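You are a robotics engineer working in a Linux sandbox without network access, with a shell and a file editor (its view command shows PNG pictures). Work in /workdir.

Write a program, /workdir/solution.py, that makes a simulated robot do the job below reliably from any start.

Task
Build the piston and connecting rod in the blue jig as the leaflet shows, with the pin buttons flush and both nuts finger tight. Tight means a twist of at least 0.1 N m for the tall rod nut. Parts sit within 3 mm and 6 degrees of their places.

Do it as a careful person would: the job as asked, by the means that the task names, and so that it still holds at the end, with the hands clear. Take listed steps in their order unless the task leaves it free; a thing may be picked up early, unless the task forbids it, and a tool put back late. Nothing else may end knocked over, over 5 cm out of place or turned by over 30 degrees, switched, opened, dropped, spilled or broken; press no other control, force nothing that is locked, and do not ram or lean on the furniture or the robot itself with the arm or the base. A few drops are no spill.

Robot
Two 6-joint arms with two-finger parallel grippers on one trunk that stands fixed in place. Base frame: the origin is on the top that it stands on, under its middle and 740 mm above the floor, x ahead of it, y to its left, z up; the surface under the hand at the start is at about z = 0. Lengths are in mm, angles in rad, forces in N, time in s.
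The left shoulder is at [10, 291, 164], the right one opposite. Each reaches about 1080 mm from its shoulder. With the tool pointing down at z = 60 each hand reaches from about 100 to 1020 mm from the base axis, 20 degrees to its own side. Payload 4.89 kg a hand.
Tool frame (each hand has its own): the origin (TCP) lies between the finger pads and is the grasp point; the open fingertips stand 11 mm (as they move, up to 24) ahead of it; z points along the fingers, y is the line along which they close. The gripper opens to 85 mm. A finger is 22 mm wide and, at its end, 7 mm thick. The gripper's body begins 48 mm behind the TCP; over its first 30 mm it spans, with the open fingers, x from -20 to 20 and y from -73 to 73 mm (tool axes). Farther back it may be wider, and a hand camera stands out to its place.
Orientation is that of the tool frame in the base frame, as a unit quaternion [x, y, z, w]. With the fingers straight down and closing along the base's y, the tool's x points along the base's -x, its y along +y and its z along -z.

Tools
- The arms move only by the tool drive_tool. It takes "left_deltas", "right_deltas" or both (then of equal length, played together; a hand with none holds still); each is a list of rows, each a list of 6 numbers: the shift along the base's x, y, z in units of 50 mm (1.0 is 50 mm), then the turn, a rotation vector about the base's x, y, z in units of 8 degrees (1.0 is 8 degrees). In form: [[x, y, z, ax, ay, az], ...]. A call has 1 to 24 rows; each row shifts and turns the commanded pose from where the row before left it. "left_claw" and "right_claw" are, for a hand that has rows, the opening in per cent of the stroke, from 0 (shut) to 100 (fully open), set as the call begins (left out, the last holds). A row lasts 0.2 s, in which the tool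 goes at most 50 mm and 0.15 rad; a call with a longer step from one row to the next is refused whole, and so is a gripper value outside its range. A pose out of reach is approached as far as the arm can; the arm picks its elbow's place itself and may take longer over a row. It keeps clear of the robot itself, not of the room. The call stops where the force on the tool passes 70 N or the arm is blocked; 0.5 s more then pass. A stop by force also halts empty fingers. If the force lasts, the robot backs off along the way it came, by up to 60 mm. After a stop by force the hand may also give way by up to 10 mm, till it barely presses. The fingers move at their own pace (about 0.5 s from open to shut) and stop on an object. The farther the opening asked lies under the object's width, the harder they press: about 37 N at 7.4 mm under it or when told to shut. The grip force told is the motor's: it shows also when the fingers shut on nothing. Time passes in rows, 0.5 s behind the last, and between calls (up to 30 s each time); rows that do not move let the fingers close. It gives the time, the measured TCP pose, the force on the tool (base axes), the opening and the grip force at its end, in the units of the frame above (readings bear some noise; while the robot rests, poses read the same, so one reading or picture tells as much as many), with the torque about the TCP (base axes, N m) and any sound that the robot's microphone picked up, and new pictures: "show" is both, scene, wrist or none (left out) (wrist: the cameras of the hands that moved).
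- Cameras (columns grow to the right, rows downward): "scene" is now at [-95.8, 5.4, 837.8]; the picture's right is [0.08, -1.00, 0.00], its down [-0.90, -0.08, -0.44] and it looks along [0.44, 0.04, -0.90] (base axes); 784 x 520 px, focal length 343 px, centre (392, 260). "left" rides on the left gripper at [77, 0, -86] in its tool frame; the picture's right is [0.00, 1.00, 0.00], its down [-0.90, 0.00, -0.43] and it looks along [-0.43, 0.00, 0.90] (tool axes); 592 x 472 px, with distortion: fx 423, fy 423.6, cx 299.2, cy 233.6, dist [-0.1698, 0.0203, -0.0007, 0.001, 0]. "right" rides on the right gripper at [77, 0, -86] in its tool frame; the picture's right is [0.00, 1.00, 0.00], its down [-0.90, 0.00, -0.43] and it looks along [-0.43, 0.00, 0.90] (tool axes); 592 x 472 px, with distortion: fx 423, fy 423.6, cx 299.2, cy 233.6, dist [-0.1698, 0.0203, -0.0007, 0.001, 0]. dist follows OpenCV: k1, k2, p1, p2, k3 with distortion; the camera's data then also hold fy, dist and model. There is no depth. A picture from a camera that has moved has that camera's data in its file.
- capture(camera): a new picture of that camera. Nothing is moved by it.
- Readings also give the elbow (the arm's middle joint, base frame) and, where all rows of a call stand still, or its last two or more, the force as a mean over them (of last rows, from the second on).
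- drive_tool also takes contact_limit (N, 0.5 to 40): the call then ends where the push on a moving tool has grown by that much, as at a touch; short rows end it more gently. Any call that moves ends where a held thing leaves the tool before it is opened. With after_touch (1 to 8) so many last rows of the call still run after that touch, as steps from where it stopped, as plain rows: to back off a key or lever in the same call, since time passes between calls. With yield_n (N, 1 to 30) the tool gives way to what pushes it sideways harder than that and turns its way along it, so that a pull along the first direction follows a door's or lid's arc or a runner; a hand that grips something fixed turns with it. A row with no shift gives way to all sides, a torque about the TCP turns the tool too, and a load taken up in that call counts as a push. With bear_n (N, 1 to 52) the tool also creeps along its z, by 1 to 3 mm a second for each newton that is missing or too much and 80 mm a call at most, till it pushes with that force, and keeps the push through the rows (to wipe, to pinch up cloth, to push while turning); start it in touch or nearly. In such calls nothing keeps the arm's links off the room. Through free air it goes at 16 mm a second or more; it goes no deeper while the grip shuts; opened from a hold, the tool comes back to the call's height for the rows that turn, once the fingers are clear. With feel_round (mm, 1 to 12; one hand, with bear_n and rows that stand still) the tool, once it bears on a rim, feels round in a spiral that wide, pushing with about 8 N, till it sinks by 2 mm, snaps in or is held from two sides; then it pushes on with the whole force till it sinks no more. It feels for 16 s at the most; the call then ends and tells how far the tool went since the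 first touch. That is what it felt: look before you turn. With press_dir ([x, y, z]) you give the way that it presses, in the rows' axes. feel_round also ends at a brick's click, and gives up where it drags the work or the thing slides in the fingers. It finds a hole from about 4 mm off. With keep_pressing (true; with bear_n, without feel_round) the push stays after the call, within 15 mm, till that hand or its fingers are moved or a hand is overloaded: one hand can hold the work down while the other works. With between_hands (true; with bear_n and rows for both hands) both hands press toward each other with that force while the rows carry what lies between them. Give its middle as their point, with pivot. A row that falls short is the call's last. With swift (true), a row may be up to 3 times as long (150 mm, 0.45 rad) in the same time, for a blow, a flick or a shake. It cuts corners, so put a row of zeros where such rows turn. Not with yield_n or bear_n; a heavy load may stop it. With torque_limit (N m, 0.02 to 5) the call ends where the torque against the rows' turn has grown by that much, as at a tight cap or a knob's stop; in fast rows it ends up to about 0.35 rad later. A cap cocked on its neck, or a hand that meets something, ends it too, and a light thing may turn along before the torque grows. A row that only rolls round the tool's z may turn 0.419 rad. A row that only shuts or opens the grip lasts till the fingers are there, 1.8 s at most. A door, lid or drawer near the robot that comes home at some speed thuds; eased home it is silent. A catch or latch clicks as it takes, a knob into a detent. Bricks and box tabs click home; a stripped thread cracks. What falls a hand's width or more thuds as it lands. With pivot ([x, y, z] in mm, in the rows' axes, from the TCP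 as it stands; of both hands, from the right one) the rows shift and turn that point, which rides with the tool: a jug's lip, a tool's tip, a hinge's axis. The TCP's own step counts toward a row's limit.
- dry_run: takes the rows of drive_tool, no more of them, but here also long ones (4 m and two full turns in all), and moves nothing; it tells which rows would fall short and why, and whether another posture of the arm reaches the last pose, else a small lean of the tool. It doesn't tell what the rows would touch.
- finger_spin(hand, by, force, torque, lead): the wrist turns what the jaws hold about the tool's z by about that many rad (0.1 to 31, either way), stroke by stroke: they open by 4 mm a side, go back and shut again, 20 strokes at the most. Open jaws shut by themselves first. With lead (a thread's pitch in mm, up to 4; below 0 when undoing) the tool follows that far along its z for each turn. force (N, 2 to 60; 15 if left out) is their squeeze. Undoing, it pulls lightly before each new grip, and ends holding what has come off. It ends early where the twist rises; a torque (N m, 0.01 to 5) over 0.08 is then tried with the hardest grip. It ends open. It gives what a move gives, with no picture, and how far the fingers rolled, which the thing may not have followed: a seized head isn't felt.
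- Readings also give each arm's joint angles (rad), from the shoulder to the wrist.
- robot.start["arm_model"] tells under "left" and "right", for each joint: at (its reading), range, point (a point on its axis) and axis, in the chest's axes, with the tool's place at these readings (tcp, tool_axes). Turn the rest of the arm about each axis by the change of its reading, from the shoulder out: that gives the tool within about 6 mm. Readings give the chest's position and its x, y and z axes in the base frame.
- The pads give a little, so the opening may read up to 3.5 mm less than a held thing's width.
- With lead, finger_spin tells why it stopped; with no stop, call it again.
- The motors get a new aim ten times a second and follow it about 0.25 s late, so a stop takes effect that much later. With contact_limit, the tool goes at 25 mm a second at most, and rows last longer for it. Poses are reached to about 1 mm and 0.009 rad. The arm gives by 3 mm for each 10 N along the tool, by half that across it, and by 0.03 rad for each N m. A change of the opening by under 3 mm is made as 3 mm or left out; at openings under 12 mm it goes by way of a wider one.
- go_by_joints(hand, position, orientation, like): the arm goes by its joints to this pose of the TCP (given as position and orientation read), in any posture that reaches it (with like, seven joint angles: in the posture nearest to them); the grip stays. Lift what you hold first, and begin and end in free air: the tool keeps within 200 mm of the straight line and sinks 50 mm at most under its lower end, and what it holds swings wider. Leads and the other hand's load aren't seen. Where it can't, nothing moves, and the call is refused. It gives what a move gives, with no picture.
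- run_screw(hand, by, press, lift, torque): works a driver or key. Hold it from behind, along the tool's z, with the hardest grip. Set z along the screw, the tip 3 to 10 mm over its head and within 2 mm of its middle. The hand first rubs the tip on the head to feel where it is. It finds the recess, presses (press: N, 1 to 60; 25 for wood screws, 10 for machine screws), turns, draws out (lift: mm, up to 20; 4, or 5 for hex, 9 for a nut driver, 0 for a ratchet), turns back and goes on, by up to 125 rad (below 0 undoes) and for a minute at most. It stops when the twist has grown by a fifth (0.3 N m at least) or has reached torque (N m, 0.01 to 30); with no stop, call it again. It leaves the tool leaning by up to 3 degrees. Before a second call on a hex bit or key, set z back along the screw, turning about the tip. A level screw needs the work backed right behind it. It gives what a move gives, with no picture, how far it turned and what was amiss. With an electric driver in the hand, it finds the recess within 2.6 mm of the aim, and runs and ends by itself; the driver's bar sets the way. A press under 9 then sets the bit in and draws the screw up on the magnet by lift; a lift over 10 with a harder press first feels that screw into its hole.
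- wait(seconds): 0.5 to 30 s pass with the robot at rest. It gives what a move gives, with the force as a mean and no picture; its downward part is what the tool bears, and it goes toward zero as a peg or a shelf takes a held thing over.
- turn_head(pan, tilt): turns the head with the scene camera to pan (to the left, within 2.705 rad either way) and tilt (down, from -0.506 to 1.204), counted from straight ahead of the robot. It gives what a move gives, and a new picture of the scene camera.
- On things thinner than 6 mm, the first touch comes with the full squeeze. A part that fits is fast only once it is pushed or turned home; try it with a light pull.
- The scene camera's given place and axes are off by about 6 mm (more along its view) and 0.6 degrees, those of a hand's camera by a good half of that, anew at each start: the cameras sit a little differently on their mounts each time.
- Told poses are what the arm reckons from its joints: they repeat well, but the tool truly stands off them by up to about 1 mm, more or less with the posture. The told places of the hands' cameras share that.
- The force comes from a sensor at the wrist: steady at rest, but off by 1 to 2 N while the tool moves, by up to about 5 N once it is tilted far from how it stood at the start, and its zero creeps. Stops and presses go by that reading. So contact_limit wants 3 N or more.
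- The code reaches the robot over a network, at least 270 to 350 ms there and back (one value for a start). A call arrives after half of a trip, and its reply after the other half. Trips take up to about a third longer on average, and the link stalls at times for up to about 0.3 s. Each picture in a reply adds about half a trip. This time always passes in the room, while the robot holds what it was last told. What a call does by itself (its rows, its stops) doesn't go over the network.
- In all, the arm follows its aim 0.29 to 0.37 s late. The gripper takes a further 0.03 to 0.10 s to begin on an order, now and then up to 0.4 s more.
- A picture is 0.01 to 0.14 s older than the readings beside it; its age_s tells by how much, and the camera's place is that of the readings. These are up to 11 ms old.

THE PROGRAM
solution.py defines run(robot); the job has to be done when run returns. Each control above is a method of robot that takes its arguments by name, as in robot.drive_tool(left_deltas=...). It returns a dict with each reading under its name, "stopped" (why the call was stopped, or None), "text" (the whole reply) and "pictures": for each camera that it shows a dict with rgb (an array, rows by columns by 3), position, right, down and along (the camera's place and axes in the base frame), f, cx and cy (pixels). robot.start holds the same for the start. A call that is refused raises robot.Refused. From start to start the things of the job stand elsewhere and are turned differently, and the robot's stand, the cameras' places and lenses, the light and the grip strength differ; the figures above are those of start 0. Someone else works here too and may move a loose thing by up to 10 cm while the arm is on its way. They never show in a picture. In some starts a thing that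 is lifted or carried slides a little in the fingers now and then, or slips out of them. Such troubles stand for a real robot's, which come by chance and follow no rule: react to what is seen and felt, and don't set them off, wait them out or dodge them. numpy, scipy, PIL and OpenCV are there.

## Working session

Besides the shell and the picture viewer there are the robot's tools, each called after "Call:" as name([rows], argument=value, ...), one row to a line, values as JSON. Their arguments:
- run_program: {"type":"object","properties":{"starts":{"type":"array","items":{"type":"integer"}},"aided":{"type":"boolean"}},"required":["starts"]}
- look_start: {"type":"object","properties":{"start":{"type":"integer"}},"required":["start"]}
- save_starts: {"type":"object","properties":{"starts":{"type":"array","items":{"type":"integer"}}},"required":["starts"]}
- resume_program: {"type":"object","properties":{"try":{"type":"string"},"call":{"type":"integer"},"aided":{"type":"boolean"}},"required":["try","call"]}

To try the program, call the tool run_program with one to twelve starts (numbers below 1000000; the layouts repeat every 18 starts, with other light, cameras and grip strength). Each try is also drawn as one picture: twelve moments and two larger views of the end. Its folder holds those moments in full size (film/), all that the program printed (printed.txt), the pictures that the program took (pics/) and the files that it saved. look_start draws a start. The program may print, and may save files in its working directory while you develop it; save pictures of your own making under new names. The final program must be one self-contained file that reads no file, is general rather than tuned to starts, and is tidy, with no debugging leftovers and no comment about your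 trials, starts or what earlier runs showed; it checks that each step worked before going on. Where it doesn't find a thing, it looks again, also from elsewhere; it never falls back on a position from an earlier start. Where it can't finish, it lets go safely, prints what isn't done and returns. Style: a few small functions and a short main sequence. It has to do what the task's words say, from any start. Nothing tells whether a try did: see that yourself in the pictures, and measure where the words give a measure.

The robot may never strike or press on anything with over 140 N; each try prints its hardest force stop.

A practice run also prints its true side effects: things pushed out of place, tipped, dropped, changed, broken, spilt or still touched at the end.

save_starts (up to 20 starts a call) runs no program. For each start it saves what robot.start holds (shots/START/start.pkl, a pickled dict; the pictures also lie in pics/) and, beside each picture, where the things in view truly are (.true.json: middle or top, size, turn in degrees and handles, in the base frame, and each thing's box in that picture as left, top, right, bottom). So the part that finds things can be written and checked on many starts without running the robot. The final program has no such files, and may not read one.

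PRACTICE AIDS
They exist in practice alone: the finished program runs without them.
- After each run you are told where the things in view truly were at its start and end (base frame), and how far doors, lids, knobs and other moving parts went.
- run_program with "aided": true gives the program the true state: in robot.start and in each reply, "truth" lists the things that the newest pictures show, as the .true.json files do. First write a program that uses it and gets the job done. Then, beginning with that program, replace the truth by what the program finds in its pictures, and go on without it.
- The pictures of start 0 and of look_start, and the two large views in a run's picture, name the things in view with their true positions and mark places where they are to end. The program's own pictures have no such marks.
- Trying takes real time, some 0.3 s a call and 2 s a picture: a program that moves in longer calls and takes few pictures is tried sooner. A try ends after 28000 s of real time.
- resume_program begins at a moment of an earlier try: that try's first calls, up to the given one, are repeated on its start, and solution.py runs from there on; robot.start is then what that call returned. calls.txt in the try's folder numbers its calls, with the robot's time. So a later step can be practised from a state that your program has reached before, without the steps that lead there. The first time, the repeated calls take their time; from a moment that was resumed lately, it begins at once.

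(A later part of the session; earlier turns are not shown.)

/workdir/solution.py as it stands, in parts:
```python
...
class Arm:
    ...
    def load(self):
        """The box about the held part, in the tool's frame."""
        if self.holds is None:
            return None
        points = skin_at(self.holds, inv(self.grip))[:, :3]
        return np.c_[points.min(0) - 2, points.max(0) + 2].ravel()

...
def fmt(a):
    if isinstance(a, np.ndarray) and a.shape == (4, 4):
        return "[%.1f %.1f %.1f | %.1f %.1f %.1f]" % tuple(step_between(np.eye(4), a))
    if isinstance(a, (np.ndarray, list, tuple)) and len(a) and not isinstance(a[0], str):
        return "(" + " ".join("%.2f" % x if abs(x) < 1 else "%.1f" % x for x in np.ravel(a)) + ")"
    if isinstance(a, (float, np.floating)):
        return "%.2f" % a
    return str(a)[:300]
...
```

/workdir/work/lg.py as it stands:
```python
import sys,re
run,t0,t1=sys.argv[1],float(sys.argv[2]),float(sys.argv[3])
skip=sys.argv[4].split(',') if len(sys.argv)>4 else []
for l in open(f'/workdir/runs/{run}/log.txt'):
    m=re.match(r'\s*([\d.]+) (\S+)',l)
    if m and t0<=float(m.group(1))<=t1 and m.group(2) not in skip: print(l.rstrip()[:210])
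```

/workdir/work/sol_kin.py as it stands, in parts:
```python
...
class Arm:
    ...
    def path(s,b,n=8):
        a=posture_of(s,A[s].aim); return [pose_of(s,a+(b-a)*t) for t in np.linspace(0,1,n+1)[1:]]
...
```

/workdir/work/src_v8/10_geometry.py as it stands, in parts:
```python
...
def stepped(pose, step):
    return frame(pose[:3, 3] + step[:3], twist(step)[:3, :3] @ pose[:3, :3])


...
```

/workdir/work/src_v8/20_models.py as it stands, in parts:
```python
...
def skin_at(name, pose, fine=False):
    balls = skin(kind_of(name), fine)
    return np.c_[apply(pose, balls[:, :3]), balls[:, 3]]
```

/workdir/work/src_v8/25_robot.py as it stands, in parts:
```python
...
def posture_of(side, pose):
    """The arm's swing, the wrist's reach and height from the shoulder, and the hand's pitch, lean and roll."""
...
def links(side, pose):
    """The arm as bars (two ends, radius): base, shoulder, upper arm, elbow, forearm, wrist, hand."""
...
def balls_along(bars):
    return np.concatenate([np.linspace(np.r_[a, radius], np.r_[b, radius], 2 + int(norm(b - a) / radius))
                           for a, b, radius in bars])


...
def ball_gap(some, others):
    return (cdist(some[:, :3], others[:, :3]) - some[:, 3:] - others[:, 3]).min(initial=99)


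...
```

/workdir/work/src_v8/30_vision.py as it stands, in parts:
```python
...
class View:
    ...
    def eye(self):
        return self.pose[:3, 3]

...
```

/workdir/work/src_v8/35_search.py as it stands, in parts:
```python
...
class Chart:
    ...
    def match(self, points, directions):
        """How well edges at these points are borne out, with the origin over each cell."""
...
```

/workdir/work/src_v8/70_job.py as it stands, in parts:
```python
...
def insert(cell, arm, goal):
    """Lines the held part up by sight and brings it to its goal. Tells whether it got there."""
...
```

```bash
cd /workdir; sed -n 60,163p src/30_vision.py
```

```text
    front1, front2 = ((view.eye - a) * n1).sum(1) > 0, ((view.eye - a) * n2).sum(1) > 0
    shown = np.where(solid.sharp, front1 | front2, front1 != front2)
    a, b = a[shown], b[shown]
    length = np.clip(norm(view.project(a) - view.project(b), axis=1), 1e-6, 700)
    ends = np.r_[0, np.cumsum(length)]
    marks = np.arange(gap / 2, ends[-1], gap)
    edge = np.searchsorted(ends, marks) - 1
    points = a[edge] + (b - a)[edge] * ((marks - ends[edge]) / length[edge])[:, None]
    keep = view.frames(points)
    keep[keep] = ~hidden(view.eye, points[keep], np.r_[solid.triangles, cover.triangles, view.blind])
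    return points[keep], unit(b - a)[edge[keep]]


def across(view, points, directions):
    """The pixels of points on edges, and the edges' normals in the picture."""
    pixels = view.project(points)
    return pixels, unit(view.project(points + 0.2 * directions) - pixels)[:, ::-1] * (1, -1)


def edge_offsets(view, pixels, normals, reach):
    """How far along each normal the likeliest edge in the picture lies, and how clear it is (0 to 1)."""
    span = np.arange(-reach - 1.5, reach + 1.51, 0.5)
    line = pixels[:, None] + normals[:, None] * span[:, None]
    profile = sum(view.sample(line + normals[:, None, ::-1] * (k, -k)) for k in (-1.5, 0, 1.5)) / 3
    slope = norm(profile[:, 2:] - profile[:, :-2], axis=2)
    low, mid, high, span = slope[:, :-2], slope[:, 1:-1], slope[:, 2:], span[2:-2]
    merit = (mid >= low) * (mid > high) * np.sqrt(mid) * np.exp(-0.5 * (span / (0.6 * reach)) ** 2)
    best = np.arange(len(pixels)), merit.argmax(1)
    low, mid, high = low[best], mid[best], high[best]
    offsets = span[best[1]] + np.clip(0.25 * (low - high) / np.minimum(low + high - 2 * mid, -1e-6), -0.5, 0.5)
    return offsets, np.clip((mid - 2) / 8, 0, 1) * (merit[best] > 0)


def edge_support(view, points, directions, shifts):
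    """For each of the shifts, how many of these edge points it lays on edges in the picture."""
    if len(points) == 0:
        return np.zeros(len(shifts))
    normals = 2 * across(view, points, directions)[1]
    pixels = view.project(points + shifts[:, None])
    return np.clip(norm(view.sample(pixels + normals) - view.sample(pixels - normals), axis=2) / 20, 0, 1).sum(1)


def slid(shape, pose, views, cover, axes, span):
    """The pose, shifted along two axes to where the shape fits best."""
    shifts = np.mgrid[-span:span:21j, -span:span:21j].reshape(2, -1).T @ axes
    support = sum(edge_support(view, *outline(view, shape.at(pose), cover, 5), shifts) for view in views)
    return shift(*shifts[np.argmax((support + 1) * (1 - 0.1 * norm(shifts, axis=1) / span))]) @ pose


def edge_equations(view, points, directions, pivot, reach):
    """For a twist about `pivot`: how it moves edge points in the picture, how far they should go, and weights."""
    if len(points) < 3:
        return np.zeros((0, 6)), np.zeros(0), np.zeros(0)
    pixels, normals = across(view, points, directions)
    local = apply(inv(pivot), points)
    slopes = [((view.project(apply(pivot @ twist(0.01 * e), local)) - pixels) * normals).sum(1) / 0.01
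              for e in np.eye(6)]
    return (np.array(slopes).T,) + edge_offsets(view, pixels, normals, reach)


def solve_robustly(slopes, offsets, weights, reach, spread, so_far):
    """The step that best closes the offsets, heeding outliers little and the total's expected spread."""
    stiffness = 1 / np.maximum(spread, 1e-4) ** 2
    step = np.zeros(len(spread))
    for _ in range(6):
        w = 0.3 * weights / (1 + ((offsets - slopes @ step) / (0.3 * reach)) ** 2) ** 2
        step = np.linalg.solve(slopes.T @ (slopes * w[:, None]) + np.diag(stiffness),
                               slopes.T @ (w * offsets) - stiffness * so_far)
    return step


def fit(shape, pose, views, spread, cover=Shape(), reaches=(5, 4, 3, 2, 2), pivot=np.eye(4)):
    """Moves a shape onto the edges in the views; `spread` is how far each twist about `pivot` may go.

    Gives the pose and the share of the shape's edges that the views bear out."""
    total = np.zeros(6)
    for reach in reaches:
        solid = shape.at(pose)
        rows = [edge_equations(view, *outline(view, solid, cover), pose @ pivot, reach) for view in views]
        slopes, offsets, weights = (np.concatenate(part) for part in zip(*rows))
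        if len(offsets) < 10:
            return pose, 0.0
        step = solve_robustly(slopes, offsets, weights, reach, np.array(spread, float), total)
        pose, total = pose @ pivot @ twist(step) @ inv(pivot), total + step
    return pose, weights[abs(offsets - slopes @ step) < 1].sum() / (len(weights) + 10)


def evidence(shape, pose, views, cover):
    """The share of a shape's edges that the views bear out, leaving aside those where the cover has edges too."""
    borne = []
    for view in views:
        pixels, normals = across(view, *outline(view, shape.at(pose), cover, 2))
        own = KDTree(view.project(outline(view, cover)[0])).query(pixels)[0] > 2.5
        if own.any():
            offsets, clarity = edge_offsets(view, pixels[own], normals[own], 2)
            borne += list(clarity * (abs(offsets) < 1))
    return sum(borne) / (len(borne) + 15)


def refit(shape, pose, views, spread, cover, pivot, axes, span):
    """Fits a shape where it is expected, unless it fits clearly better after a shift along the two axes."""
    here, there = (fit(shape, start, views, spread, cover, pivot=pivot)
                   for start in (pose, slid(shape, pose, views, cover, axes, span)))
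    return there if there[1] > here[1] + 0.05 else here
```

```bash
cd /workdir; python3 work/lg.py 032_start80 520 960 fault,sighted,spin | grep -v -E "^ *[0-9.]+ pic [0-9]+ (left|right) *$" | cut -c1-150 | head -48
```

```text
 525.9 take lower shell right [10.3 0.0 5.1 | 0.0 180.0 0.0] 39.20 24.32 (0.00 0.00)
 525.9 pic 41 right piston -1 t0 on pin 0 t7 button -19 t90
 525.9 confirm bearing board [-0.0 0.2 0.1 | 0.0 -0.0 -0.0] 0.62
 525.9 confirm lower shell [-0.0 -0.0 0.0 | 0.0 -0.0 0.1] 0.50
 537.8 pic 42 right TRUE-belief (0.77 0.93 -2.4) tilt 0 yaw -90.00
 537.8 in hand lower shell (1.5 -0.01 -1.3 0.02 0.12 0.16) -> (0.06 0.02 1.0) 0.50
 545.0 feed lower shell (0.00 0.00 0.00) 2.00 (-0.10 -0.40 0.70) BORE pis -0.7 pin 0.3 but -18.7
 549.1 pic 43 right lshell(222 30 139 t1)
 549.1 inspect lower shell [-0.3 -0.0 0.5 | -0.2 -0.3 -0.3] 0.54 0.51
 549.1 ===== gauge cpu 109.61 MB 113 793 04:05
 556.9 take gauge right [0.0 -0.0 19.0 | -0.0 -180.0 -0.0] 40 0 (0.00 0.00)
 556.9 pic 44 right piston -1 t0 on pin 0 t7 button -19 t90 button 18 t90
 556.9 confirm bearing board [0.0 -0.4 -0.0 | -0.0 0.0 0.0] 0.73
 556.9 confirm gauge [-0.0 0.2 0.0 | -0.0 0.0 0.0] 0.67
 572.8 SOUND ['thud']
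 574.2 DROPPED gauge [219.6 -75.8 259.4 | 8.6 -179.6 -0.2]
 574.2 SETBACK dropped on purpose
 579.6 pic 45 right ggauge(218 -63 17 t0)
 579.6 locate gauge [219.0 -107.1 30.0 | -2.7 -0.2 9.0] 0.61
 584.5 pic 46 right ggauge(218 -63 17 t0)
 590.1 pic 47 right ggauge(218 -63 17 t0)
 590.1 closely gauge [217.0 -89.3 17.1 | -0.6 -2.8 -177.6] 0.28
 590.1 tumbled [220.1 -68.7 12.9 | -56.6 -68.3 -72.5] 0.37
 590.1 evidence 0.20 True
 590.1 locate gauge [218.7 -61.3 17.8 | -4.6 -3.9 94.5] 0.44
 602.7 pic 48 right ggauge(218 -63 17 t0)
 609.4 pic 49 right ggauge(218 -63 17 t0)
 609.4 closely gauge [218.3 -64.0 17.5 | -3.1 -2.8 94.7] 0.37
 609.4 tumbled [217.7 -62.8 16.0 | 7.0 -171.8 -8.2] 0.39
 609.4 evidence 0.35 True
 609.4 locate gauge [203.4 -18.4 26.7 | 0.0 0.0 179.8] 0.34
 625.4 pic 50 right ggauge(218 -63 17 t0)
 632.5 pic 51 right ggauge(218 -63 17 t0)
 632.5 closely gauge [203.3 -18.5 27.5 | -3.8 0.1 -1.1] 0.28
 632.5 tumbled [203.9 -18.4 14.2 | -2.5 -10.4 0.2] 0.44
 632.5 evidence 0.01 True
 641.5 pic 52 right ggauge(218 -63 17 t0)
 644.9 pic 53 right ggauge(218 -63 17 t0)
 648.3 pic 54 right ggauge(218 -63 17 t0)
 651.8 pic 55 right ggauge(218 -63 17 t0)
 651.8 locate gauge [217.7 -63.8 16.7 | 0.0 -0.0 8.6] 0.34
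 662.4 pic 56 right ggauge(218 -63 17 t0)
 669.1 pic 57 right ggauge(218 -63 17 t0)
 669.1 closely gauge [218.4 -63.7 17.4 | 2.6 -2.5 -84.8] 0.40
 669.1 tumbled [218.3 -63.6 19.0 | -75.5 64.5 70.6] 0.40
 669.1 evidence 0.37 True
 669.1 locate gauge [222.3 -77.2 0.3 | -0.0 0.0 -85.0] 0.23
 688.4 pic 58 right ggauge(218 -63 17 t0)
```

```bash
cd /workdir; python3 work/dv.py 032_start80 48,49,57 -c 3; python3 - <<'E'
import pickle,numpy as np
s=pickle.load(open('runs/032_start80/state07.pkl','rb'))
import solution as S
for n,p in s['things'].items():
    if n in S.FIXTURES or 'nut' in n or n=='cap': print(n,S.fmt(p))
E
```

```text
leaflet [587.7 87.6 0.9 | 0.0 0.0 -3.5]
jig [221.8 29.3 0.0 | -0.0 -0.0 179.9]
rack [176.6 212.7 0.4 | -0.0 0.0 -22.6]
bearing board [166.4 -199.1 0.7 | 0.0 0.0 9.0]
pin board [382.7 249.2 0.4 | 0.0 -0.0 174.2]
cap [143.5 -53.8 0.0 | 0.0 0.0 -17.5]
first nut [145.3 -140.1 12.0 | -0.0 -0.0 64.0]
second nut [378.7 -169.4 0.0 | 0.0 -0.0 -166.1]
```

View /workdir/work/m.png

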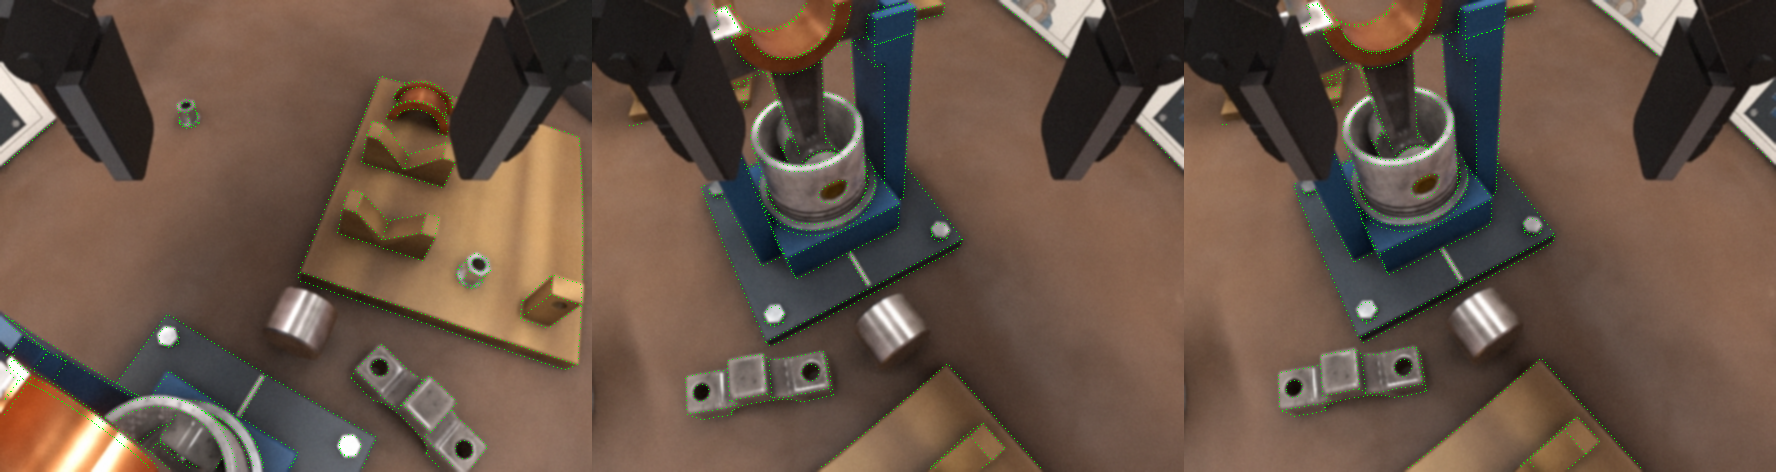

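```bash
cd /workdir; cat > work/t_evid2.py <<'E'
import glob,re,numpy as np,collections,sys
R=collections.defaultdict(list)
for f in sorted(glob.glob('runs/0[23]*/log.txt')):
    tr={}; cur=None
    for l in open(f):
        if ' pic ' in l:
            for m in re.finditer(r'(\w+)\((-?\d+) (-?\d+) (-?\d+) t\d+\)',l): tr[m.group(1)[1:]]=np.array(m.groups()[1:],float)
        if ' take ' in l: tr={}
        m=re.match(r'\s*([\d.]+) closely (.*) \[(\S+) (\S+) (\S+) \|.*\] (\S+)',l)
        if m: cur=[m.group(2),np.array(m.groups()[2:5],float),float(m.group(6))]
        m=re.match(r'\s*([\d.]+) tumbled \[(\S+) (\S+) (\S+) \|.*\] (\S+)',l)
        if m and cur and float(m.group(5))>cur[2]+.12: cur[1]=np.array(m.groups()[1:4],float); cur.append('T')
        m=re.match(r'\s*([\d.]+) evidence (\S+) (\S+)',l)
        if m and cur:
            k=cur[0].split()[-1]
            if k in tr and m.group(3)=='True':
                d=np.linalg.norm(tr[k][:2]-cur[1][:2]); R[k,d<(25 if k in('cap','piston','rod') else 14)].append('%.0f%s'%(100*float(m.group(2)),'t'*(len(cur)>3)))
            cur=None
for k in sorted(R): print(k,' '.join(sorted(R[k],key=lambda s:int(s.strip('t')))))
E
python3 work/t_evid2.py; python3 work/lg.py 032_start89 900 2000 fault,sighted,spin,pic,brass,press,locate,closely,evidence | cut -c1-150 | head -70
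```

```text
('button', np.False_) 48 52t 61 62 62 67
('button', np.True_) 51 57 60 60 62 63 63 63 64t 64 65 66 66 66 70
('cap', np.True_) 71 75 76 77 77 77 78 78 78 78 79 79 79 80 80 80 81 81 82
('gauge', np.False_) 1 1t 3 10 14 20
('gauge', np.True_) 29 31 32 35 35 37 38 50 59
('nut', np.True_) 57 57 59 60 65t 71 74 74 75 75 75 75 75 76 76 77 81 81 94
('piston', np.True_) 83 85
('shell', np.False_) 3 8 20t
('shell', np.True_) 33 50 52 53t 60t 63t 64 70 74 76 79
 914.3 in hand upper shell (-1.3 0.12 0.96 0.10 -0.20 -0.07) -> (-0.08 0.18 2.8) 0.61
 923.2 feed upper shell (0.00 0.00 0.00) 3.04 (0.60 0.10 -1.2) BORE pis 0.7 pin 0.7 but -17.3
 926.3 feed upper shell (0.67 1.3 -0.00) 2.84 (0.10 0.20 -1.4) BORE pis 0.7 pin 0.7 but -17.3
 929.3 feed upper shell (1.5 0.09 -0.00) 2.84 (-0.90 0.70 -0.30) BORE pis 0.7 pin 0.7 but -17.3
 932.4 feed upper shell (0.83 -1.3 0.00) 2.64 (0.10 1.1 -0.40) BORE pis 0.7 pin 0.7 but -17.3
 936.6 inspect upper shell [-0.6 -0.8 0.1 | -0.1 -0.1 -0.2] 0.51 0.36
 936.6 ===== cap cpu 146.48 MB 114 282 04:14
 945.4 take cap right [0.0 -0.0 51.3 | -0.0 -180.0 -0.0] 34 18 (0.00 0.00)
 945.4 confirm cap [0.9 -0.1 0.0 | -0.0 -0.0 0.2] 0.57
 959.4 in hand cap (-1.7 0.03 0.78 -0.22 -0.29 0.10) -> (-0.07 0.03 3.2) 0.58
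 967.6 feed cap (0.00 0.00 0.00) 15.71 (-0.10 0.60 -1.3) BORE pis 0.7 pin 0.7 but -17.3
 970.6 feed cap (0.67 1.3 -0.00) 15.71 (0.10 0.30 -0.30) BORE pis 0.7 pin 0.7 but -17.3
 973.6 feed cap (1.5 0.09 -0.00) 15.71 (-3.6 -0.20 0.40) BORE pis 0.7 pin 0.7 but -17.3
 976.7 feed cap (0.83 -1.3 0.00) 15.51 (-3.5 2.2 -1.6) BORE pis 0.7 pin 0.7 but -18.3
 979.8 feed cap (-0.67 -1.3 0.00) 15.81 (-0.50 2.2 -1.5) BORE pis -0.3 pin 0.7 but -18.3
 982.8 feed cap (-1.5 -0.09 0.00) 15.41 (0.70 0.60 0.00) BORE pis -0.3 pin 0.7 but -18.3
 986.0 feed cap (-0.83 1.3 -0.00) 15.21 (0.00 -0.50 0.10) BORE pis 0.7 pin 0.7 but -18.3
 989.0 feed cap (1.3 2.7 -0.00) 15.61 (-0.70 -0.60 -0.70) BORE pis 0.7 pin 1.7 but -17.3
 992.0 feed cap (2.7 -1.3 -0.00) 15.71 (-3.7 0.30 -1.9) BORE pis 0.7 pin -0.3 but -18.3
 995.2 feed cap (-1.3 -2.7 0.00) 15.51 (-0.30 2.2 -1.9) BORE pis -0.3 pin -0.3 but -20.3
 998.4 feed cap (-2.7 1.3 0.00) 15.31 (0.70 0.70 -0.10) BORE pis -0.3 pin -0.3 but -20.3
1002.0 in hand cap (-0.50 0.03 -1.4 0.05 1.4 -0.08) -> (-0.01 0.07 -0.10) 0.55
1010.3 feed cap (0.00 0.00 0.00) 15.21 (0.10 0.30 -1.2) BORE pis -0.3 pin -0.3 but -20.3
1013.2 feed cap (0.67 1.3 -0.00) 15.11 (0.10 -0.40 -0.10) BORE pis -0.3 pin -0.3 but -20.3
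1016.2 feed cap (1.5 0.09 -0.00) 15.01 (-0.90 0.40 -0.40) BORE pis -0.3 pin -0.3 but -20.3
1019.2 feed cap (0.83 -1.3 0.00) 15.31 (-3.2 2.3 -1.7) BORE pis -0.3 pin -1.3 but -20.3
1022.3 feed cap (-0.67 -1.3 0.00) 15.11 (-0.10 2.3 -2.1) BORE pis -0.3 pin -1.3 but -20.3
1025.4 feed cap (-1.5 -0.09 0.00) 14.91 (0.40 0.10 0.20) BORE pis -0.3 pin -0.3 but -20.3
1028.5 feed cap (-0.83 1.3 -0.00) 15.11 (0.40 -0.20 -1.3) BORE pis -0.3 pin -0.3 but -20.3
1031.5 feed cap (1.3 2.7 -0.00) 15.01 (-3.0 -2.2 0.70) BORE pis 0.7 pin 0.7 but -19.3
1034.7 feed cap (2.7 -1.3 -0.00) 16.21 (-3.9 0.50 -3.3) BORE pis 0.7 pin -1.3 but -19.3
1038.1 feed cap (-1.3 -2.7 0.00) 15.21 (0.00 3.5 -2.6) BORE pis -0.3 pin -2.3 but -21.3
1041.4 feed cap (-2.7 1.3 0.00) 15.01 (3.3 0.40 -1.5) BORE pis -0.3 pin -0.3 but -21.3
1044.8 does not go in
1054.7 in hand cap (-0.62 0.03 -0.35 -0.27 1.1 0.03) -> (-0.03 -0.01 1.1) 0.59
1100.3 take cap left [0.0 0.0 18.3 | 127.3 -127.3 0.0] 85 0 (0.00 0.00)
1100.3 confirm cap [0.1 0.5 0.1 | -0.0 -0.0 -0.2] 0.68
1116.9 in hand cap (0.02 -1.1 -0.40 -0.77 -0.06 -0.29) -> (0.01 -0.53 0.04) 0.52
1125.8 feed cap (0.00 0.00 0.00) 11.88 (-0.80 -2.3 -2.2) BORE pis -0.3 pin -1.3 but -20.3
1128.8 feed cap (0.67 1.3 -0.00) 10.68 (-0.50 -3.6 -2.0) BORE pis 0.7 pin -0.3 but -19.3
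1132.0 feed cap (1.5 0.09 -0.00) 9.98 (-1.1 -0.80 0.20) BORE pis 0.7 pin -1.3 but -19.3
1134.9 feed cap (0.83 -1.3 0.00) 9.78 (-1.1 0.00 0.30) BORE pis 0.7 pin -0.3 but -19.3
1137.9 feed cap (-0.67 -1.3 0.00) 9.98 (-0.80 0.50 0.40) BORE pis 0.7 pin -0.3 but -20.3
1141.3 feed cap (-1.5 -0.09 0.00) 6.38 (2.8 -1.4 -2.2) BORE pis 0.7 pin -0.3 but -20.3
1144.4 feed cap (-0.83 1.3 -0.00) 6.48 (3.7 -4.1 -2.1) BORE pis 0.7 pin -1.3 but -20.3
1147.2 feed cap (1.3 2.7 -0.00) 7.78 (0.60 -8.2 -4.3) BORE pis 1.7 pin 0.7 but -19.3
1150.2 feed cap (2.7 -1.3 -0.00) 9.18 (-4.4 -2.3 -2.0) BORE pis 0.7 pin -0.3 but -19.3
1153.5 feed cap (-1.3 -2.7 0.00) 10.38 (-0.20 1.0 -1.2) BORE pis 0.7 pin -1.3 but -20.3
1156.7 feed cap (-2.7 1.3 0.00) 13.08 (3.6 -1.5 -2.7) BORE pis 0.7 pin -0.3 but -19.3
1160.3 in hand cap (-0.00 -0.58 2.3 2.7 0.15 -0.01) -> (0.06 -0.81 2.9) 0.55
1167.5 feed cap (0.00 0.00 0.00) 13.02 (-0.90 -0.70 -1.0) BORE pis 0.7 pin -0.3 but -19.3
1170.6 feed cap (0.67 1.3 -0.00) 12.02 (-1.8 -0.70 0.50) BORE pis 0.7 pin -0.3 but -19.3
1173.6 feed cap (1.5 0.09 -0.00) 12.12 (-0.70 -1.3 0.40) BORE pis 0.7 pin -0.3 but -19.3
1176.7 feed cap (0.83 -1.3 0.00) 12.32 (-1.7 0.40 0.80) BORE pis 0.7 pin 0.7 but -19.3
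1179.7 feed cap (-0.67 -1.3 0.00) 12.62 (-0.40 0.50 0.10) BORE pis 0.7 pin -0.3 but -19.3
1182.8 feed cap (-1.5 -0.09 0.00) 12.22 (3.7 -0.10 -0.40) BORE pis 0.7 pin -0.3 but -19.3
1186.0 feed cap (-0.83 1.3 -0.00) 12.12 (2.6 -2.3 0.40) BORE pis 0.7 pin -0.3 but -19.3
1188.7 feed cap (1.3 2.7 -0.00) 13.42 (2.3 -1.4 -2.5) BORE pis 0.7 pin -0.3 but -18.3
1191.8 feed cap (2.7 -1.3 -0.00) 12.02 (-1.0 -0.90 -1.7) BORE pis 0.7 pin 0.7 but -18.3
1195.1 feed cap (-1.3 -2.7 0.00) 12.42 (2.3 0.20 -1.0) BORE pis -0.3 pin -1.3 but -20.3
1198.0 feed cap (-2.7 1.3 0.00) 15.32 (3.6 -0.40 -3.3) BORE pis -0.3 pin 0.7 but -19.3
1201.5 does not go in
1213.2 in hand cap (-0.04 -0.20 0.45 2.5 0.18 -0.06) -> (0.04 -0.59 0.90) 0.43
1213.2 slid too far (-99.0 38.2 -99.0 38.2)
1271.7 take cap left [0.0 8.3 10.0 | 69.3 -69.3 69.3] 85 0 (0.00 0.00)
1271.7 confirm cap [0.3 0.1 -0.1 | 0.0 -0.0 0.0] 0.63
1289.6 in hand cap (1.1 -0.04 0.55 -0.31 -0.82 0.30) -> (0.61 -0.02 0.92) 0.61
1301.3 SETBACK the cap could not be brought to its seat
1348.3 take cap right [0.0 11.5 19.9 | 100.8 100.8 -41.8] 85 24 (44.3 30.0)
1348.3 confirm cap [0.2 0.0 -0.8 | 0.0 -0.0 -0.0] 0.50
```

```bash
cd /workdir; python3 work/lg.py 032_start89 1340 2000 fault,sighted,spin,pic,brass,press,locate,evidence,feed | cut -c1-230 | head -40; awk '$1>=1525 && $1<=1550' runs/032_start89/moves.txt | cut -c1-170;  python3 - <<'E'
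import pickle,numpy as np
s=pickle.load(open('runs/032_start89/state05.pkl','rb'))
import solution as S
for n,p in s['things'].items():
    if n in S.FIXTURES or 'nut' in n or n=='cap': print(n,S.fmt(p))
E
```

```text
1348.3 take cap right [0.0 11.5 19.9 | 100.8 100.8 -41.8] 85 24 (44.3 30.0)
1348.3 confirm cap [0.2 0.0 -0.8 | 0.0 -0.0 -0.0] 0.50
1355.4 SETBACK the fingers are held up on their way to the cap
1384.9 closely cap [426.8 291.3 10.1 | 68.8 -68.7 -69.7] 0.80
1411.8 take cap right [0.0 11.5 19.9 | 100.8 100.8 -41.8] 85 24 (44.3 30.0)
1411.8 confirm cap [-0.0 0.1 -1.0 | -0.0 0.1 0.0] 0.50
1416.2 SETBACK the fingers are held up on their way to the cap
1445.3 closely cap [426.8 291.2 10.2 | 68.9 -68.8 -69.7] 0.76
1472.6 take cap right [0.0 11.5 19.9 | 100.8 100.8 -41.8] 85 24 (44.3 30.0)
1472.6 confirm cap [0.2 0.1 -0.9 | 0.0 -0.0 -0.0] 0.54
1477.3 SETBACK the fingers are held up on their way to the cap
1507.0 closely cap [426.8 291.2 9.7 | 68.5 -68.6 -69.7] 0.78
1535.8 take cap right [0.0 11.5 19.9 | 100.8 100.8 -41.8] 85 24 (44.0 30.0)
1535.8 confirm cap [0.4 0.1 -0.7 | -0.0 -0.6 -0.0] 0.50
1545.1 STOP right [403.5 295.3 43.4 | -165.9 1.1 -67.7] stopped in row 2 (right hand): the arm was blocked (forearm on something outside); the commanded pose is now the measured one
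1545.1 SETBACK the right arm did not get there (stopped in row 2 (right hand): the arm was blocked (forearm on something outside); the commanded pos)
1574.3 closely cap [426.8 291.2 9.7 | 68.8 -68.7 -69.7] 0.78
1601.1 take cap right [0.0 11.5 19.9 | 100.8 100.8 -41.8] 85 24 (44.3 30.0)
1601.1 confirm cap [-0.1 0.1 -1.1 | -0.0 0.4 0.0] 0.54
1606.2 SETBACK the fingers are held up on their way to the cap
1635.7 closely cap [426.6 291.3 10.2 | 68.8 -68.7 -69.6] 0.80
1664.5 take cap right [0.0 11.5 19.9 | 100.8 100.8 -41.8] 85 24 (44.3 30.0)
1664.5 confirm cap [-0.0 0.1 -1.2 | -0.0 0.4 0.0] 0.53
1672.7 STOP right [403.1 296.2 43.4 | -165.1 -0.5 -67.8] stopped in row 1 (right hand): the arm was blocked (forearm on something outside); the commanded pose is now the measured one
1672.7 SETBACK the right arm did not get there (stopped in row 1 (right hand): the arm was blocked (forearm on something outside); the commanded pos)
1702.0 closely cap [426.7 291.3 10.0 | 68.8 -68.8 -69.5] 0.78
1728.7 take cap right [0.0 11.5 19.9 | 100.8 100.8 -41.8] 85 24 (44.4 30.0)
1728.7 confirm cap [0.4 0.1 -1.2 | -0.0 -0.4 -0.0] 0.54
1734.7 SETBACK the right arm did not get there (it fell short)
1764.5 closely cap [426.8 291.2 9.8 | 68.8 -68.8 -69.6] 0.80
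1791.4 take cap right [0.0 11.5 19.9 | 100.8 100.8 -41.8] 85 24 (44.4 30.0)
1791.4 confirm cap [0.3 0.1 -0.9 | -0.0 -0.2 -0.0] 0.50
1797.3 SETBACK the right arm did not get there (it fell short)
1827.1 closely cap [426.7 291.1 10.1 | 68.8 -68.9 -69.6] 0.78
1853.8 take cap right [0.0 11.5 19.9 | 100.8 100.8 -41.8] 85 24 (44.4 30.0)
1853.8 confirm cap [0.2 0.1 -1.1 | -0.0 -0.4 -0.0] 0.49
1874.0 in hand cap (-4.3 2.5 2.2 -0.92 -2.0 0.07) -> (-1.8 1.1 3.3) 0.70
1883.1 SETBACK the cap could not be brought to its seat
1914.1 closely cap [170.8 150.8 0.0 | 0.0 0.0 -120.4] 0.77
1924.0 take cap left [0.0 0.0 18.3 | 127.3 -127.3 0.0] 85 0 (0.00 0.00)
1525.5 left n2 [-38.2 859.3 522.0 | -155.8 89.9 0.4] miss (0.75 -0.09 0.00 0.21 0.14 -0.00) F (-0.10 -0.40 0.00) w 85.3   BORE pis 0.7 pin 0.7
1532.6 right n24 [465.3 206.1 149.9 | -165.3 31.6 -60.2] miss (1.4 0.12 -0.29 0.07 -0.14 -0.18) F (-0.20 1.7 -2.2) w 84.8   BORE pis 0.7 pin 0.7
1535.8 right n6 [378.6 291.0 50.2 | 166.7 0.0 67.2] miss (-0.78 -0.27 -0.21 -0.14 0.11 -0.02) F (-0.40 2.2 -2.4) w 84.8   BORE pis 0.7 pin 0.7
1537.8 right n1 [379.6 291.0 51.2 | 166.6 -0.5 67.2] miss (-0.44 -0.35 0.74 -0.12 0.11 0.17) F (-0.50 2.1 -2.9) w 84.8   BORE pis 0.7 pin 0.7
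1539.0 right n1 [379.7 291.9 50.8 | 166.5 -0.7 67.1] miss (-0.34 0.55 0.34 -0.18 0.11 0.02) F (-0.20 1.8 -2.6) w 84.8   BORE pis 0.7 pin 0.7
1540.3 right n1 [380.8 291.9 50.0 | 166.6 -0.7 67.2] miss (0.76 0.55 -0.46 -0.08 0.11 0.06) F (-0.30 2.1 -2.4) w 84.8   BORE pis 0.7 pin 0.7
1542.9 right n8 [405.9 294.5 31.0 | -166.2 0.9 -67.7] miss (-1.9 3.5 9.3 0.82 -0.30 0.30) F (-0.10 2.0 -2.8) w 84.8 {'contact_limit': 9}  BORE pis 0.7 pin 0.7
1545.1 right n2 [403.5 295.3 43.4 | -165.9 1.1 -67.7] miss (-4.3 4.3 21.7 1.1 -0.40 0.28) F (-0.20 2.1 -3.3) w 84.8  stopped in row 2 (right hand): the arm was blocked (f
1547.4 right n6 [379.0 290.9 50.4 | -165.9 1.1 -67.7] miss (0.01 -0.23 0.09 0.00 0.00 0.00) F (0.10 2.1 -3.0) w 84.8 {'contact_limit': 25}  BORE pis 0.7 pin 0.7
1549.0 right n2 [378.7 290.8 110.3 | -166.1 1.1 -67.6] miss (-0.29 -0.33 0.25 -0.11 0.11 -0.04) F (0.70 2.3 -2.8) w 84.8   BORE pis 0.7 pin 0.7
leaflet [645.6 10.5 2.8 | -0.0 0.0 -7.6]
jig [271.5 -19.3 0.0 | 0.0 0.0 180.0]
rack [358.0 140.2 0.2 | 0.0 -0.0 -6.8]
bearing board [335.8 -243.2 1.1 | 0.0 0.0 10.4]
pin board [203.8 297.3 0.6 | 0.0 0.0 160.2]
cap [474.4 -317.6 0.0 | -0.0 -0.0 151.4]
first nut [311.4 -168.2 12.0 | -0.0 0.0 39.8]
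second nut [279.8 -361.8 0.0 | -0.0 0.0 19.3]
```

```bash
cd /workdir; cat > work/t_arm.py <<'E'
import sys,pickle,numpy as np
sys.path.insert(0,'/workdir'); import solution as S
def P(*v): return S.stepped(np.eye(4),np.array(v,float))
s=pickle.load(open('runs/032_start89/state05.pkl','rb'))
for p in (P(405.9,294.5,31.0,-166.2,0.9,-67.7),P(407.8,291,21.7,-166.2,0.9,-67.7),P(378.6,291.0,50.2,166.7,0.0,67.2)):
    bars=S.links('right',p); print(S.posture_of('right',p).round())
    for n in ('rack','jig','rod'):
        b=S.skin_at(n,s['things'][n]); f=S.skin_at(n,s['things'][n],True)
        print(n,[round(S.ball_gap(S.balls_along(bars[k:k+1]),f)) for k in range(2,8)],round(S.ball_gap(S.balls_along(bars[2:8])[3:],b[::3])))
    print([np.round(b[0]) for b in bars[4:8]])
E
python3 work/t_arm.py; grep -E "rack" runs/032_start89/printed.txt | head; python3 - <<'E'
import pickle,glob
for n in range(60,140,3):
    try: d=pickle.load(open('/workdir/runs/032_start89/views/%03d.pkl'%n,'rb'))
    except: break
    for t in d['truth']:
        if 'rack' in t['name']: print(n,t['centre'],t['yaw'],end=' | ')
E
```

```text
[ -66.  630.    2.  -22.   39. -122.]
rack [99, 99, 19, 22, 96, 90] 15
jig [99, 99, 84, 99, 99, 99] 83
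rod [99, 99, 66, 99, 99, 99] 63
[array([ 192., -112.,  425.]), array([314., 157., 166.]), array([199., 209., 166.]), array([237., 293., 204.])]
[ -65.  627.   -7.  -22.   39. -122.]
rack [99, 99, 9, 12, 90, 86] 6
jig [99, 99, 77, 99, 99, 99] 76
rod [99, 99, 60, 99, 99, 99] 57
[array([ 195., -110.,  421.]), array([316., 153., 157.]), array([200., 206., 157.]), array([239., 290., 195.])]
[ -67.  621.   26.  -20.   40. -120.]
rack [99, 99, 45, 48, 99, 91] 42
jig [99, 99, 99, 99, 99, 99] 99
rod [99, 99, 76, 99, 99, 99] 73
[array([ 177., -121.,  442.]), array([292., 157., 190.]), array([175., 205., 190.]), array([211., 292., 225.])]
60 [359.0, 140.0, 51.0] -97.0 | 63 [359.0, 140.0, 51.0] -97.0 | 66 [359.0, 140.0, 51.0] -97.0 | 69 [359.0, 140.0, 51.0] -97.0 | 72 [359.0, 140.0, 51.0] -97.0 | 75 [359.0, 140.0, 51.0] -97.0 | 78 [359.0, 140.0, 51.0] -97.0 | 81 [359.0, 140.0, 51.0] -97.0 | 84 [359.0, 140.0, 51.0] -97.0 | 87 [359.0, 140.0, 51.0] -97.0 | 90 [359.0, 140.0, 51.0] -97.0 | 93 [363.0, 141.0, 51.0] -97.0 | 96 [363.0, 141.0, 51.0] -97.0 | 99 [370.0, 142.0, 51.0] -98.0 | 102 [376.0, 144.0, 51.0] -98.0 | 105 [379.0, 144.0, 51.0] -98.0 | 108 [379.0, 144.0, 51.0] -98.0 | 111 [385.0, 145.0, 51.0] -99.0 | 114 [389.0, 146.0, 51.0] -99.0 | 117 [392.0, 146.0, 51.0] -99.0 | 120 [392.0, 146.0, 51.0] -99.0 | 123 [395.0, 145.0, 51.0] -100.0 | 126 [397.0, 144.0, 51.0] -100.0 | 129 [397.0, 144.0, 51.0] -100.0 | 132 [397.0, 144.0, 51.0] -100.0 | 
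```

```bash
cd /workdir; python3 work/lg.py 032_start87 1150 1520 fault,sighted,spin,brass,press,locate,evidence | grep -v -E "^ *[0-9.]+ pic [0-9]+ (left|right) *$" | cut -c1-150 | head -40; grep -B4 "missed" runs/032_start87/log.txt | grep -E "missed" | cut -c1-7 | while read t; do awk -v t=$t '$1>=t-7 && $1<=t' runs/032_start87/moves.txt | cut -c1-150; done
```

```text
1152.4 centred BORE pis 0.4 pin 0.4
1156.1 pic 84 left piston 0 t0 on pin 0 t16 button -18 t90
1157.9 pic 85 right piston 0 t0 on pin 0 t16 button -18 t90 button 19 t90
1157.9 ===== second nut cpu 181.76 MB 119 284 04:22
1201.5 take second nut left [0.0 21.8 23.1 | 80.2 80.2 -61.5] 29 147 (17.4 53.0)
1201.5 confirm second nut [-0.3 0.0 0.3 | -0.0 1.1 -0.0] 0.42
1211.7 SETBACK the fingers missed the second nut
1219.8 pic 87 left snut(186 22 7 t98)
1226.9 pic 88 left snut(186 22 7 t98)
1234.1 pic 89 left snut(186 22 7 t98)
1234.1 closely second nut [192.4 21.8 8.6 | 71.4 -70.8 -68.5] 0.60
1276.7 take second nut left [0.0 21.8 23.1 | 80.2 80.2 -61.5] 29 147 (17.4 53.0)
1276.7 confirm second nut [-0.3 0.0 0.4 | -0.0 0.3 -0.0] 0.46
1282.9 SETBACK the fingers missed the second nut
1291.1 pic 91 left snut(187 22 7 t98)
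1297.8 pic 92 left snut(187 22 7 t98)
1305.1 pic 93 left snut(187 22 7 t98)
1305.1 closely second nut [193.2 22.7 8.9 | 71.3 -70.9 -68.6] 0.59
1347.3 take second nut left [0.0 21.8 23.1 | 80.2 80.2 -61.5] 29 147 (17.4 53.0)
1347.3 confirm second nut [0.0 0.0 0.1 | -0.0 0.6 -0.0] 0.43
1359.4 SETBACK the fingers missed the second nut
1367.7 pic 95 left snut(188 23 7 t98)
1374.4 pic 96 left snut(188 23 7 t98)
1381.7 pic 97 left snut(188 23 7 t98)
1381.7 closely second nut [194.2 23.5 9.1 | 70.9 -71.6 -69.2] 0.59
1423.6 take second nut left [0.0 18.9 22.3 | 80.2 80.2 -61.5] 29 57 (17.4 53.0)
1423.6 confirm second nut [-0.2 0.0 0.2 | -0.0 0.2 -0.0] 0.43
1446.6 pic 99 left TRUE-belief (-0.24 -0.34 -3.3) tilt 26 yaw 152.00
1446.6 in hand second nut (-0.02 0.16 -1.3 -3.9 -0.12 -0.06) -> (-0.00 -0.00 -1.2) 0.66
1446.6 slid too far (-7.5 14.3 -7.5 14.3)
1459.9 SETBACK the second nut could not be brought to its seat
1465.5 pic 100 left snut(400 -109 8 t93)
1470.3 pic 101 left snut(400 -109 8 t93)
1475.7 pic 102 left snut(400 -109 8 t93)
1475.7 closely second nut [392.5 -106.9 8.3 | 67.0 76.4 62.1] 0.46
1475.7 tumbled [392.5 -108.3 9.6 | -89.6 57.4 -87.0] 0.64
1517.8 take second nut left [7.4 -21.7 19.2 | -65.8 -88.0 -48.0] 28 193 (18.7 54.3)
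1517.8 confirm second nut [0.2 0.1 0.1 | 0.7 -1.4 -0.1] 0.69
1205.9 left n9 [166.9 21.2 28.5 | -177.8 0.2 -27.4] miss (-0.31 -0.24 -0.66 -0.35 -0.10 0.32) F (0.00 -1.0 -0.80) w 29.2 {'contact_limit': 9}  BORE pi
1207.0 left n1 [166.8 21.3 28.4 | -177.8 0.2 -27.4] miss (-0.41 -0.14 -0.76 -0.35 -0.10 0.32) F (-0.10 -1.3 -0.90) w 29.2   BORE pis 0.4 pin 0.4 but 1
1208.2 left n1 [167.0 21.0 29.5 | -177.4 1.1 -26.7] miss (-0.21 -0.44 0.34 0.19 0.25 -0.18) F (-0.80 -0.90 -0.40) w 29.2   BORE pis 0.4 pin 0.4 but 19
1209.5 left n1 [166.3 21.1 33.4 | -177.5 0.9 -27.1] miss (-0.80 -0.12 4.1 -0.04 -0.12 0.01) F (-3.8 1.1 10.6) w 7.6   BORE pis 0.4 pin 0.4 but 19.4
1211.7 left n1 [166.4 21.0 33.5 | -177.5 0.9 -27.1] miss (0.10 -0.10 0.10 0.00 0.00 0.00) F (-1.0 -0.70 -1.2) w 29.2   BORE pis 0.4 pin 0.4 but 19.4
1276.7 left n11 [156.2 21.3 67.5 | -177.4 -0.2 -27.1] miss (-0.27 -0.06 -0.11 0.07 0.01 0.21) F (-0.60 -1.3 -0.60) w 28.8   BORE pis 0.4 pin 0.4 but -
1279.8 left n8 [168.0 22.0 29.5 | -177.5 -0.2 -27.1] miss (-0.04 0.21 0.06 -0.04 0.01 -0.16) F (-0.80 -1.2 0.00) w 28.8 {'contact_limit': 9}  BORE pis
1281.1 left n1 [167.6 21.8 33.3 | -177.4 -0.2 -27.5] miss (-0.44 0.01 3.9 -0.04 -0.22 -0.16) F (-3.3 0.20 10.1) w 7.6   BORE pis 0.4 pin 0.4 but 19.4
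1282.9 left n1 [167.7 21.8 33.4 | -177.5 -0.2 -27.1] miss (0.10 0.00 0.10 -0.00 0.23 0.00) F (-0.40 -0.90 -0.40) w 29.2   BORE pis 0.4 pin 0.4 but 19.
1354.0 left n9 [169.2 21.9 30.7 | -177.3 -1.3 -27.8] miss (0.08 -0.42 0.97 -0.03 -0.45 0.41) F (-0.60 -1.0 0.10) w 29.6 {'contact_limit': 9}  BORE pis
1355.2 left n1 [169.2 21.8 30.8 | -177.3 -1.3 -27.8] miss (0.08 -0.52 1.1 -0.03 -0.45 0.41) F (-0.50 -0.70 0.10) w 29.6   BORE pis 0.4 pin 0.4 but 19.
1356.3 left n1 [169.3 22.8 29.9 | -177.4 -0.4 -26.9] miss (0.18 0.48 0.17 0.05 0.14 -0.15) F (-1.0 -1.1 -0.10) w 29.6   BORE pis 0.4 pin 0.4 but 19.4
1357.7 left n1 [168.7 22.8 33.5 | -177.3 -0.5 -27.6] miss (-0.51 0.24 3.7 0.01 -0.40 0.04) F (-4.2 1.8 11.7) w 7.6   BORE pis 0.4 pin 0.4 but 19.4
1359.4 left n1 [168.9 22.7 33.6 | -177.3 -0.5 -27.3] miss (0.20 -0.10 0.10 -0.00 0.23 0.00) F (-0.40 -0.80 -0.10) w 29.2   BORE pis 0.4 pin 0.4 but 19
```

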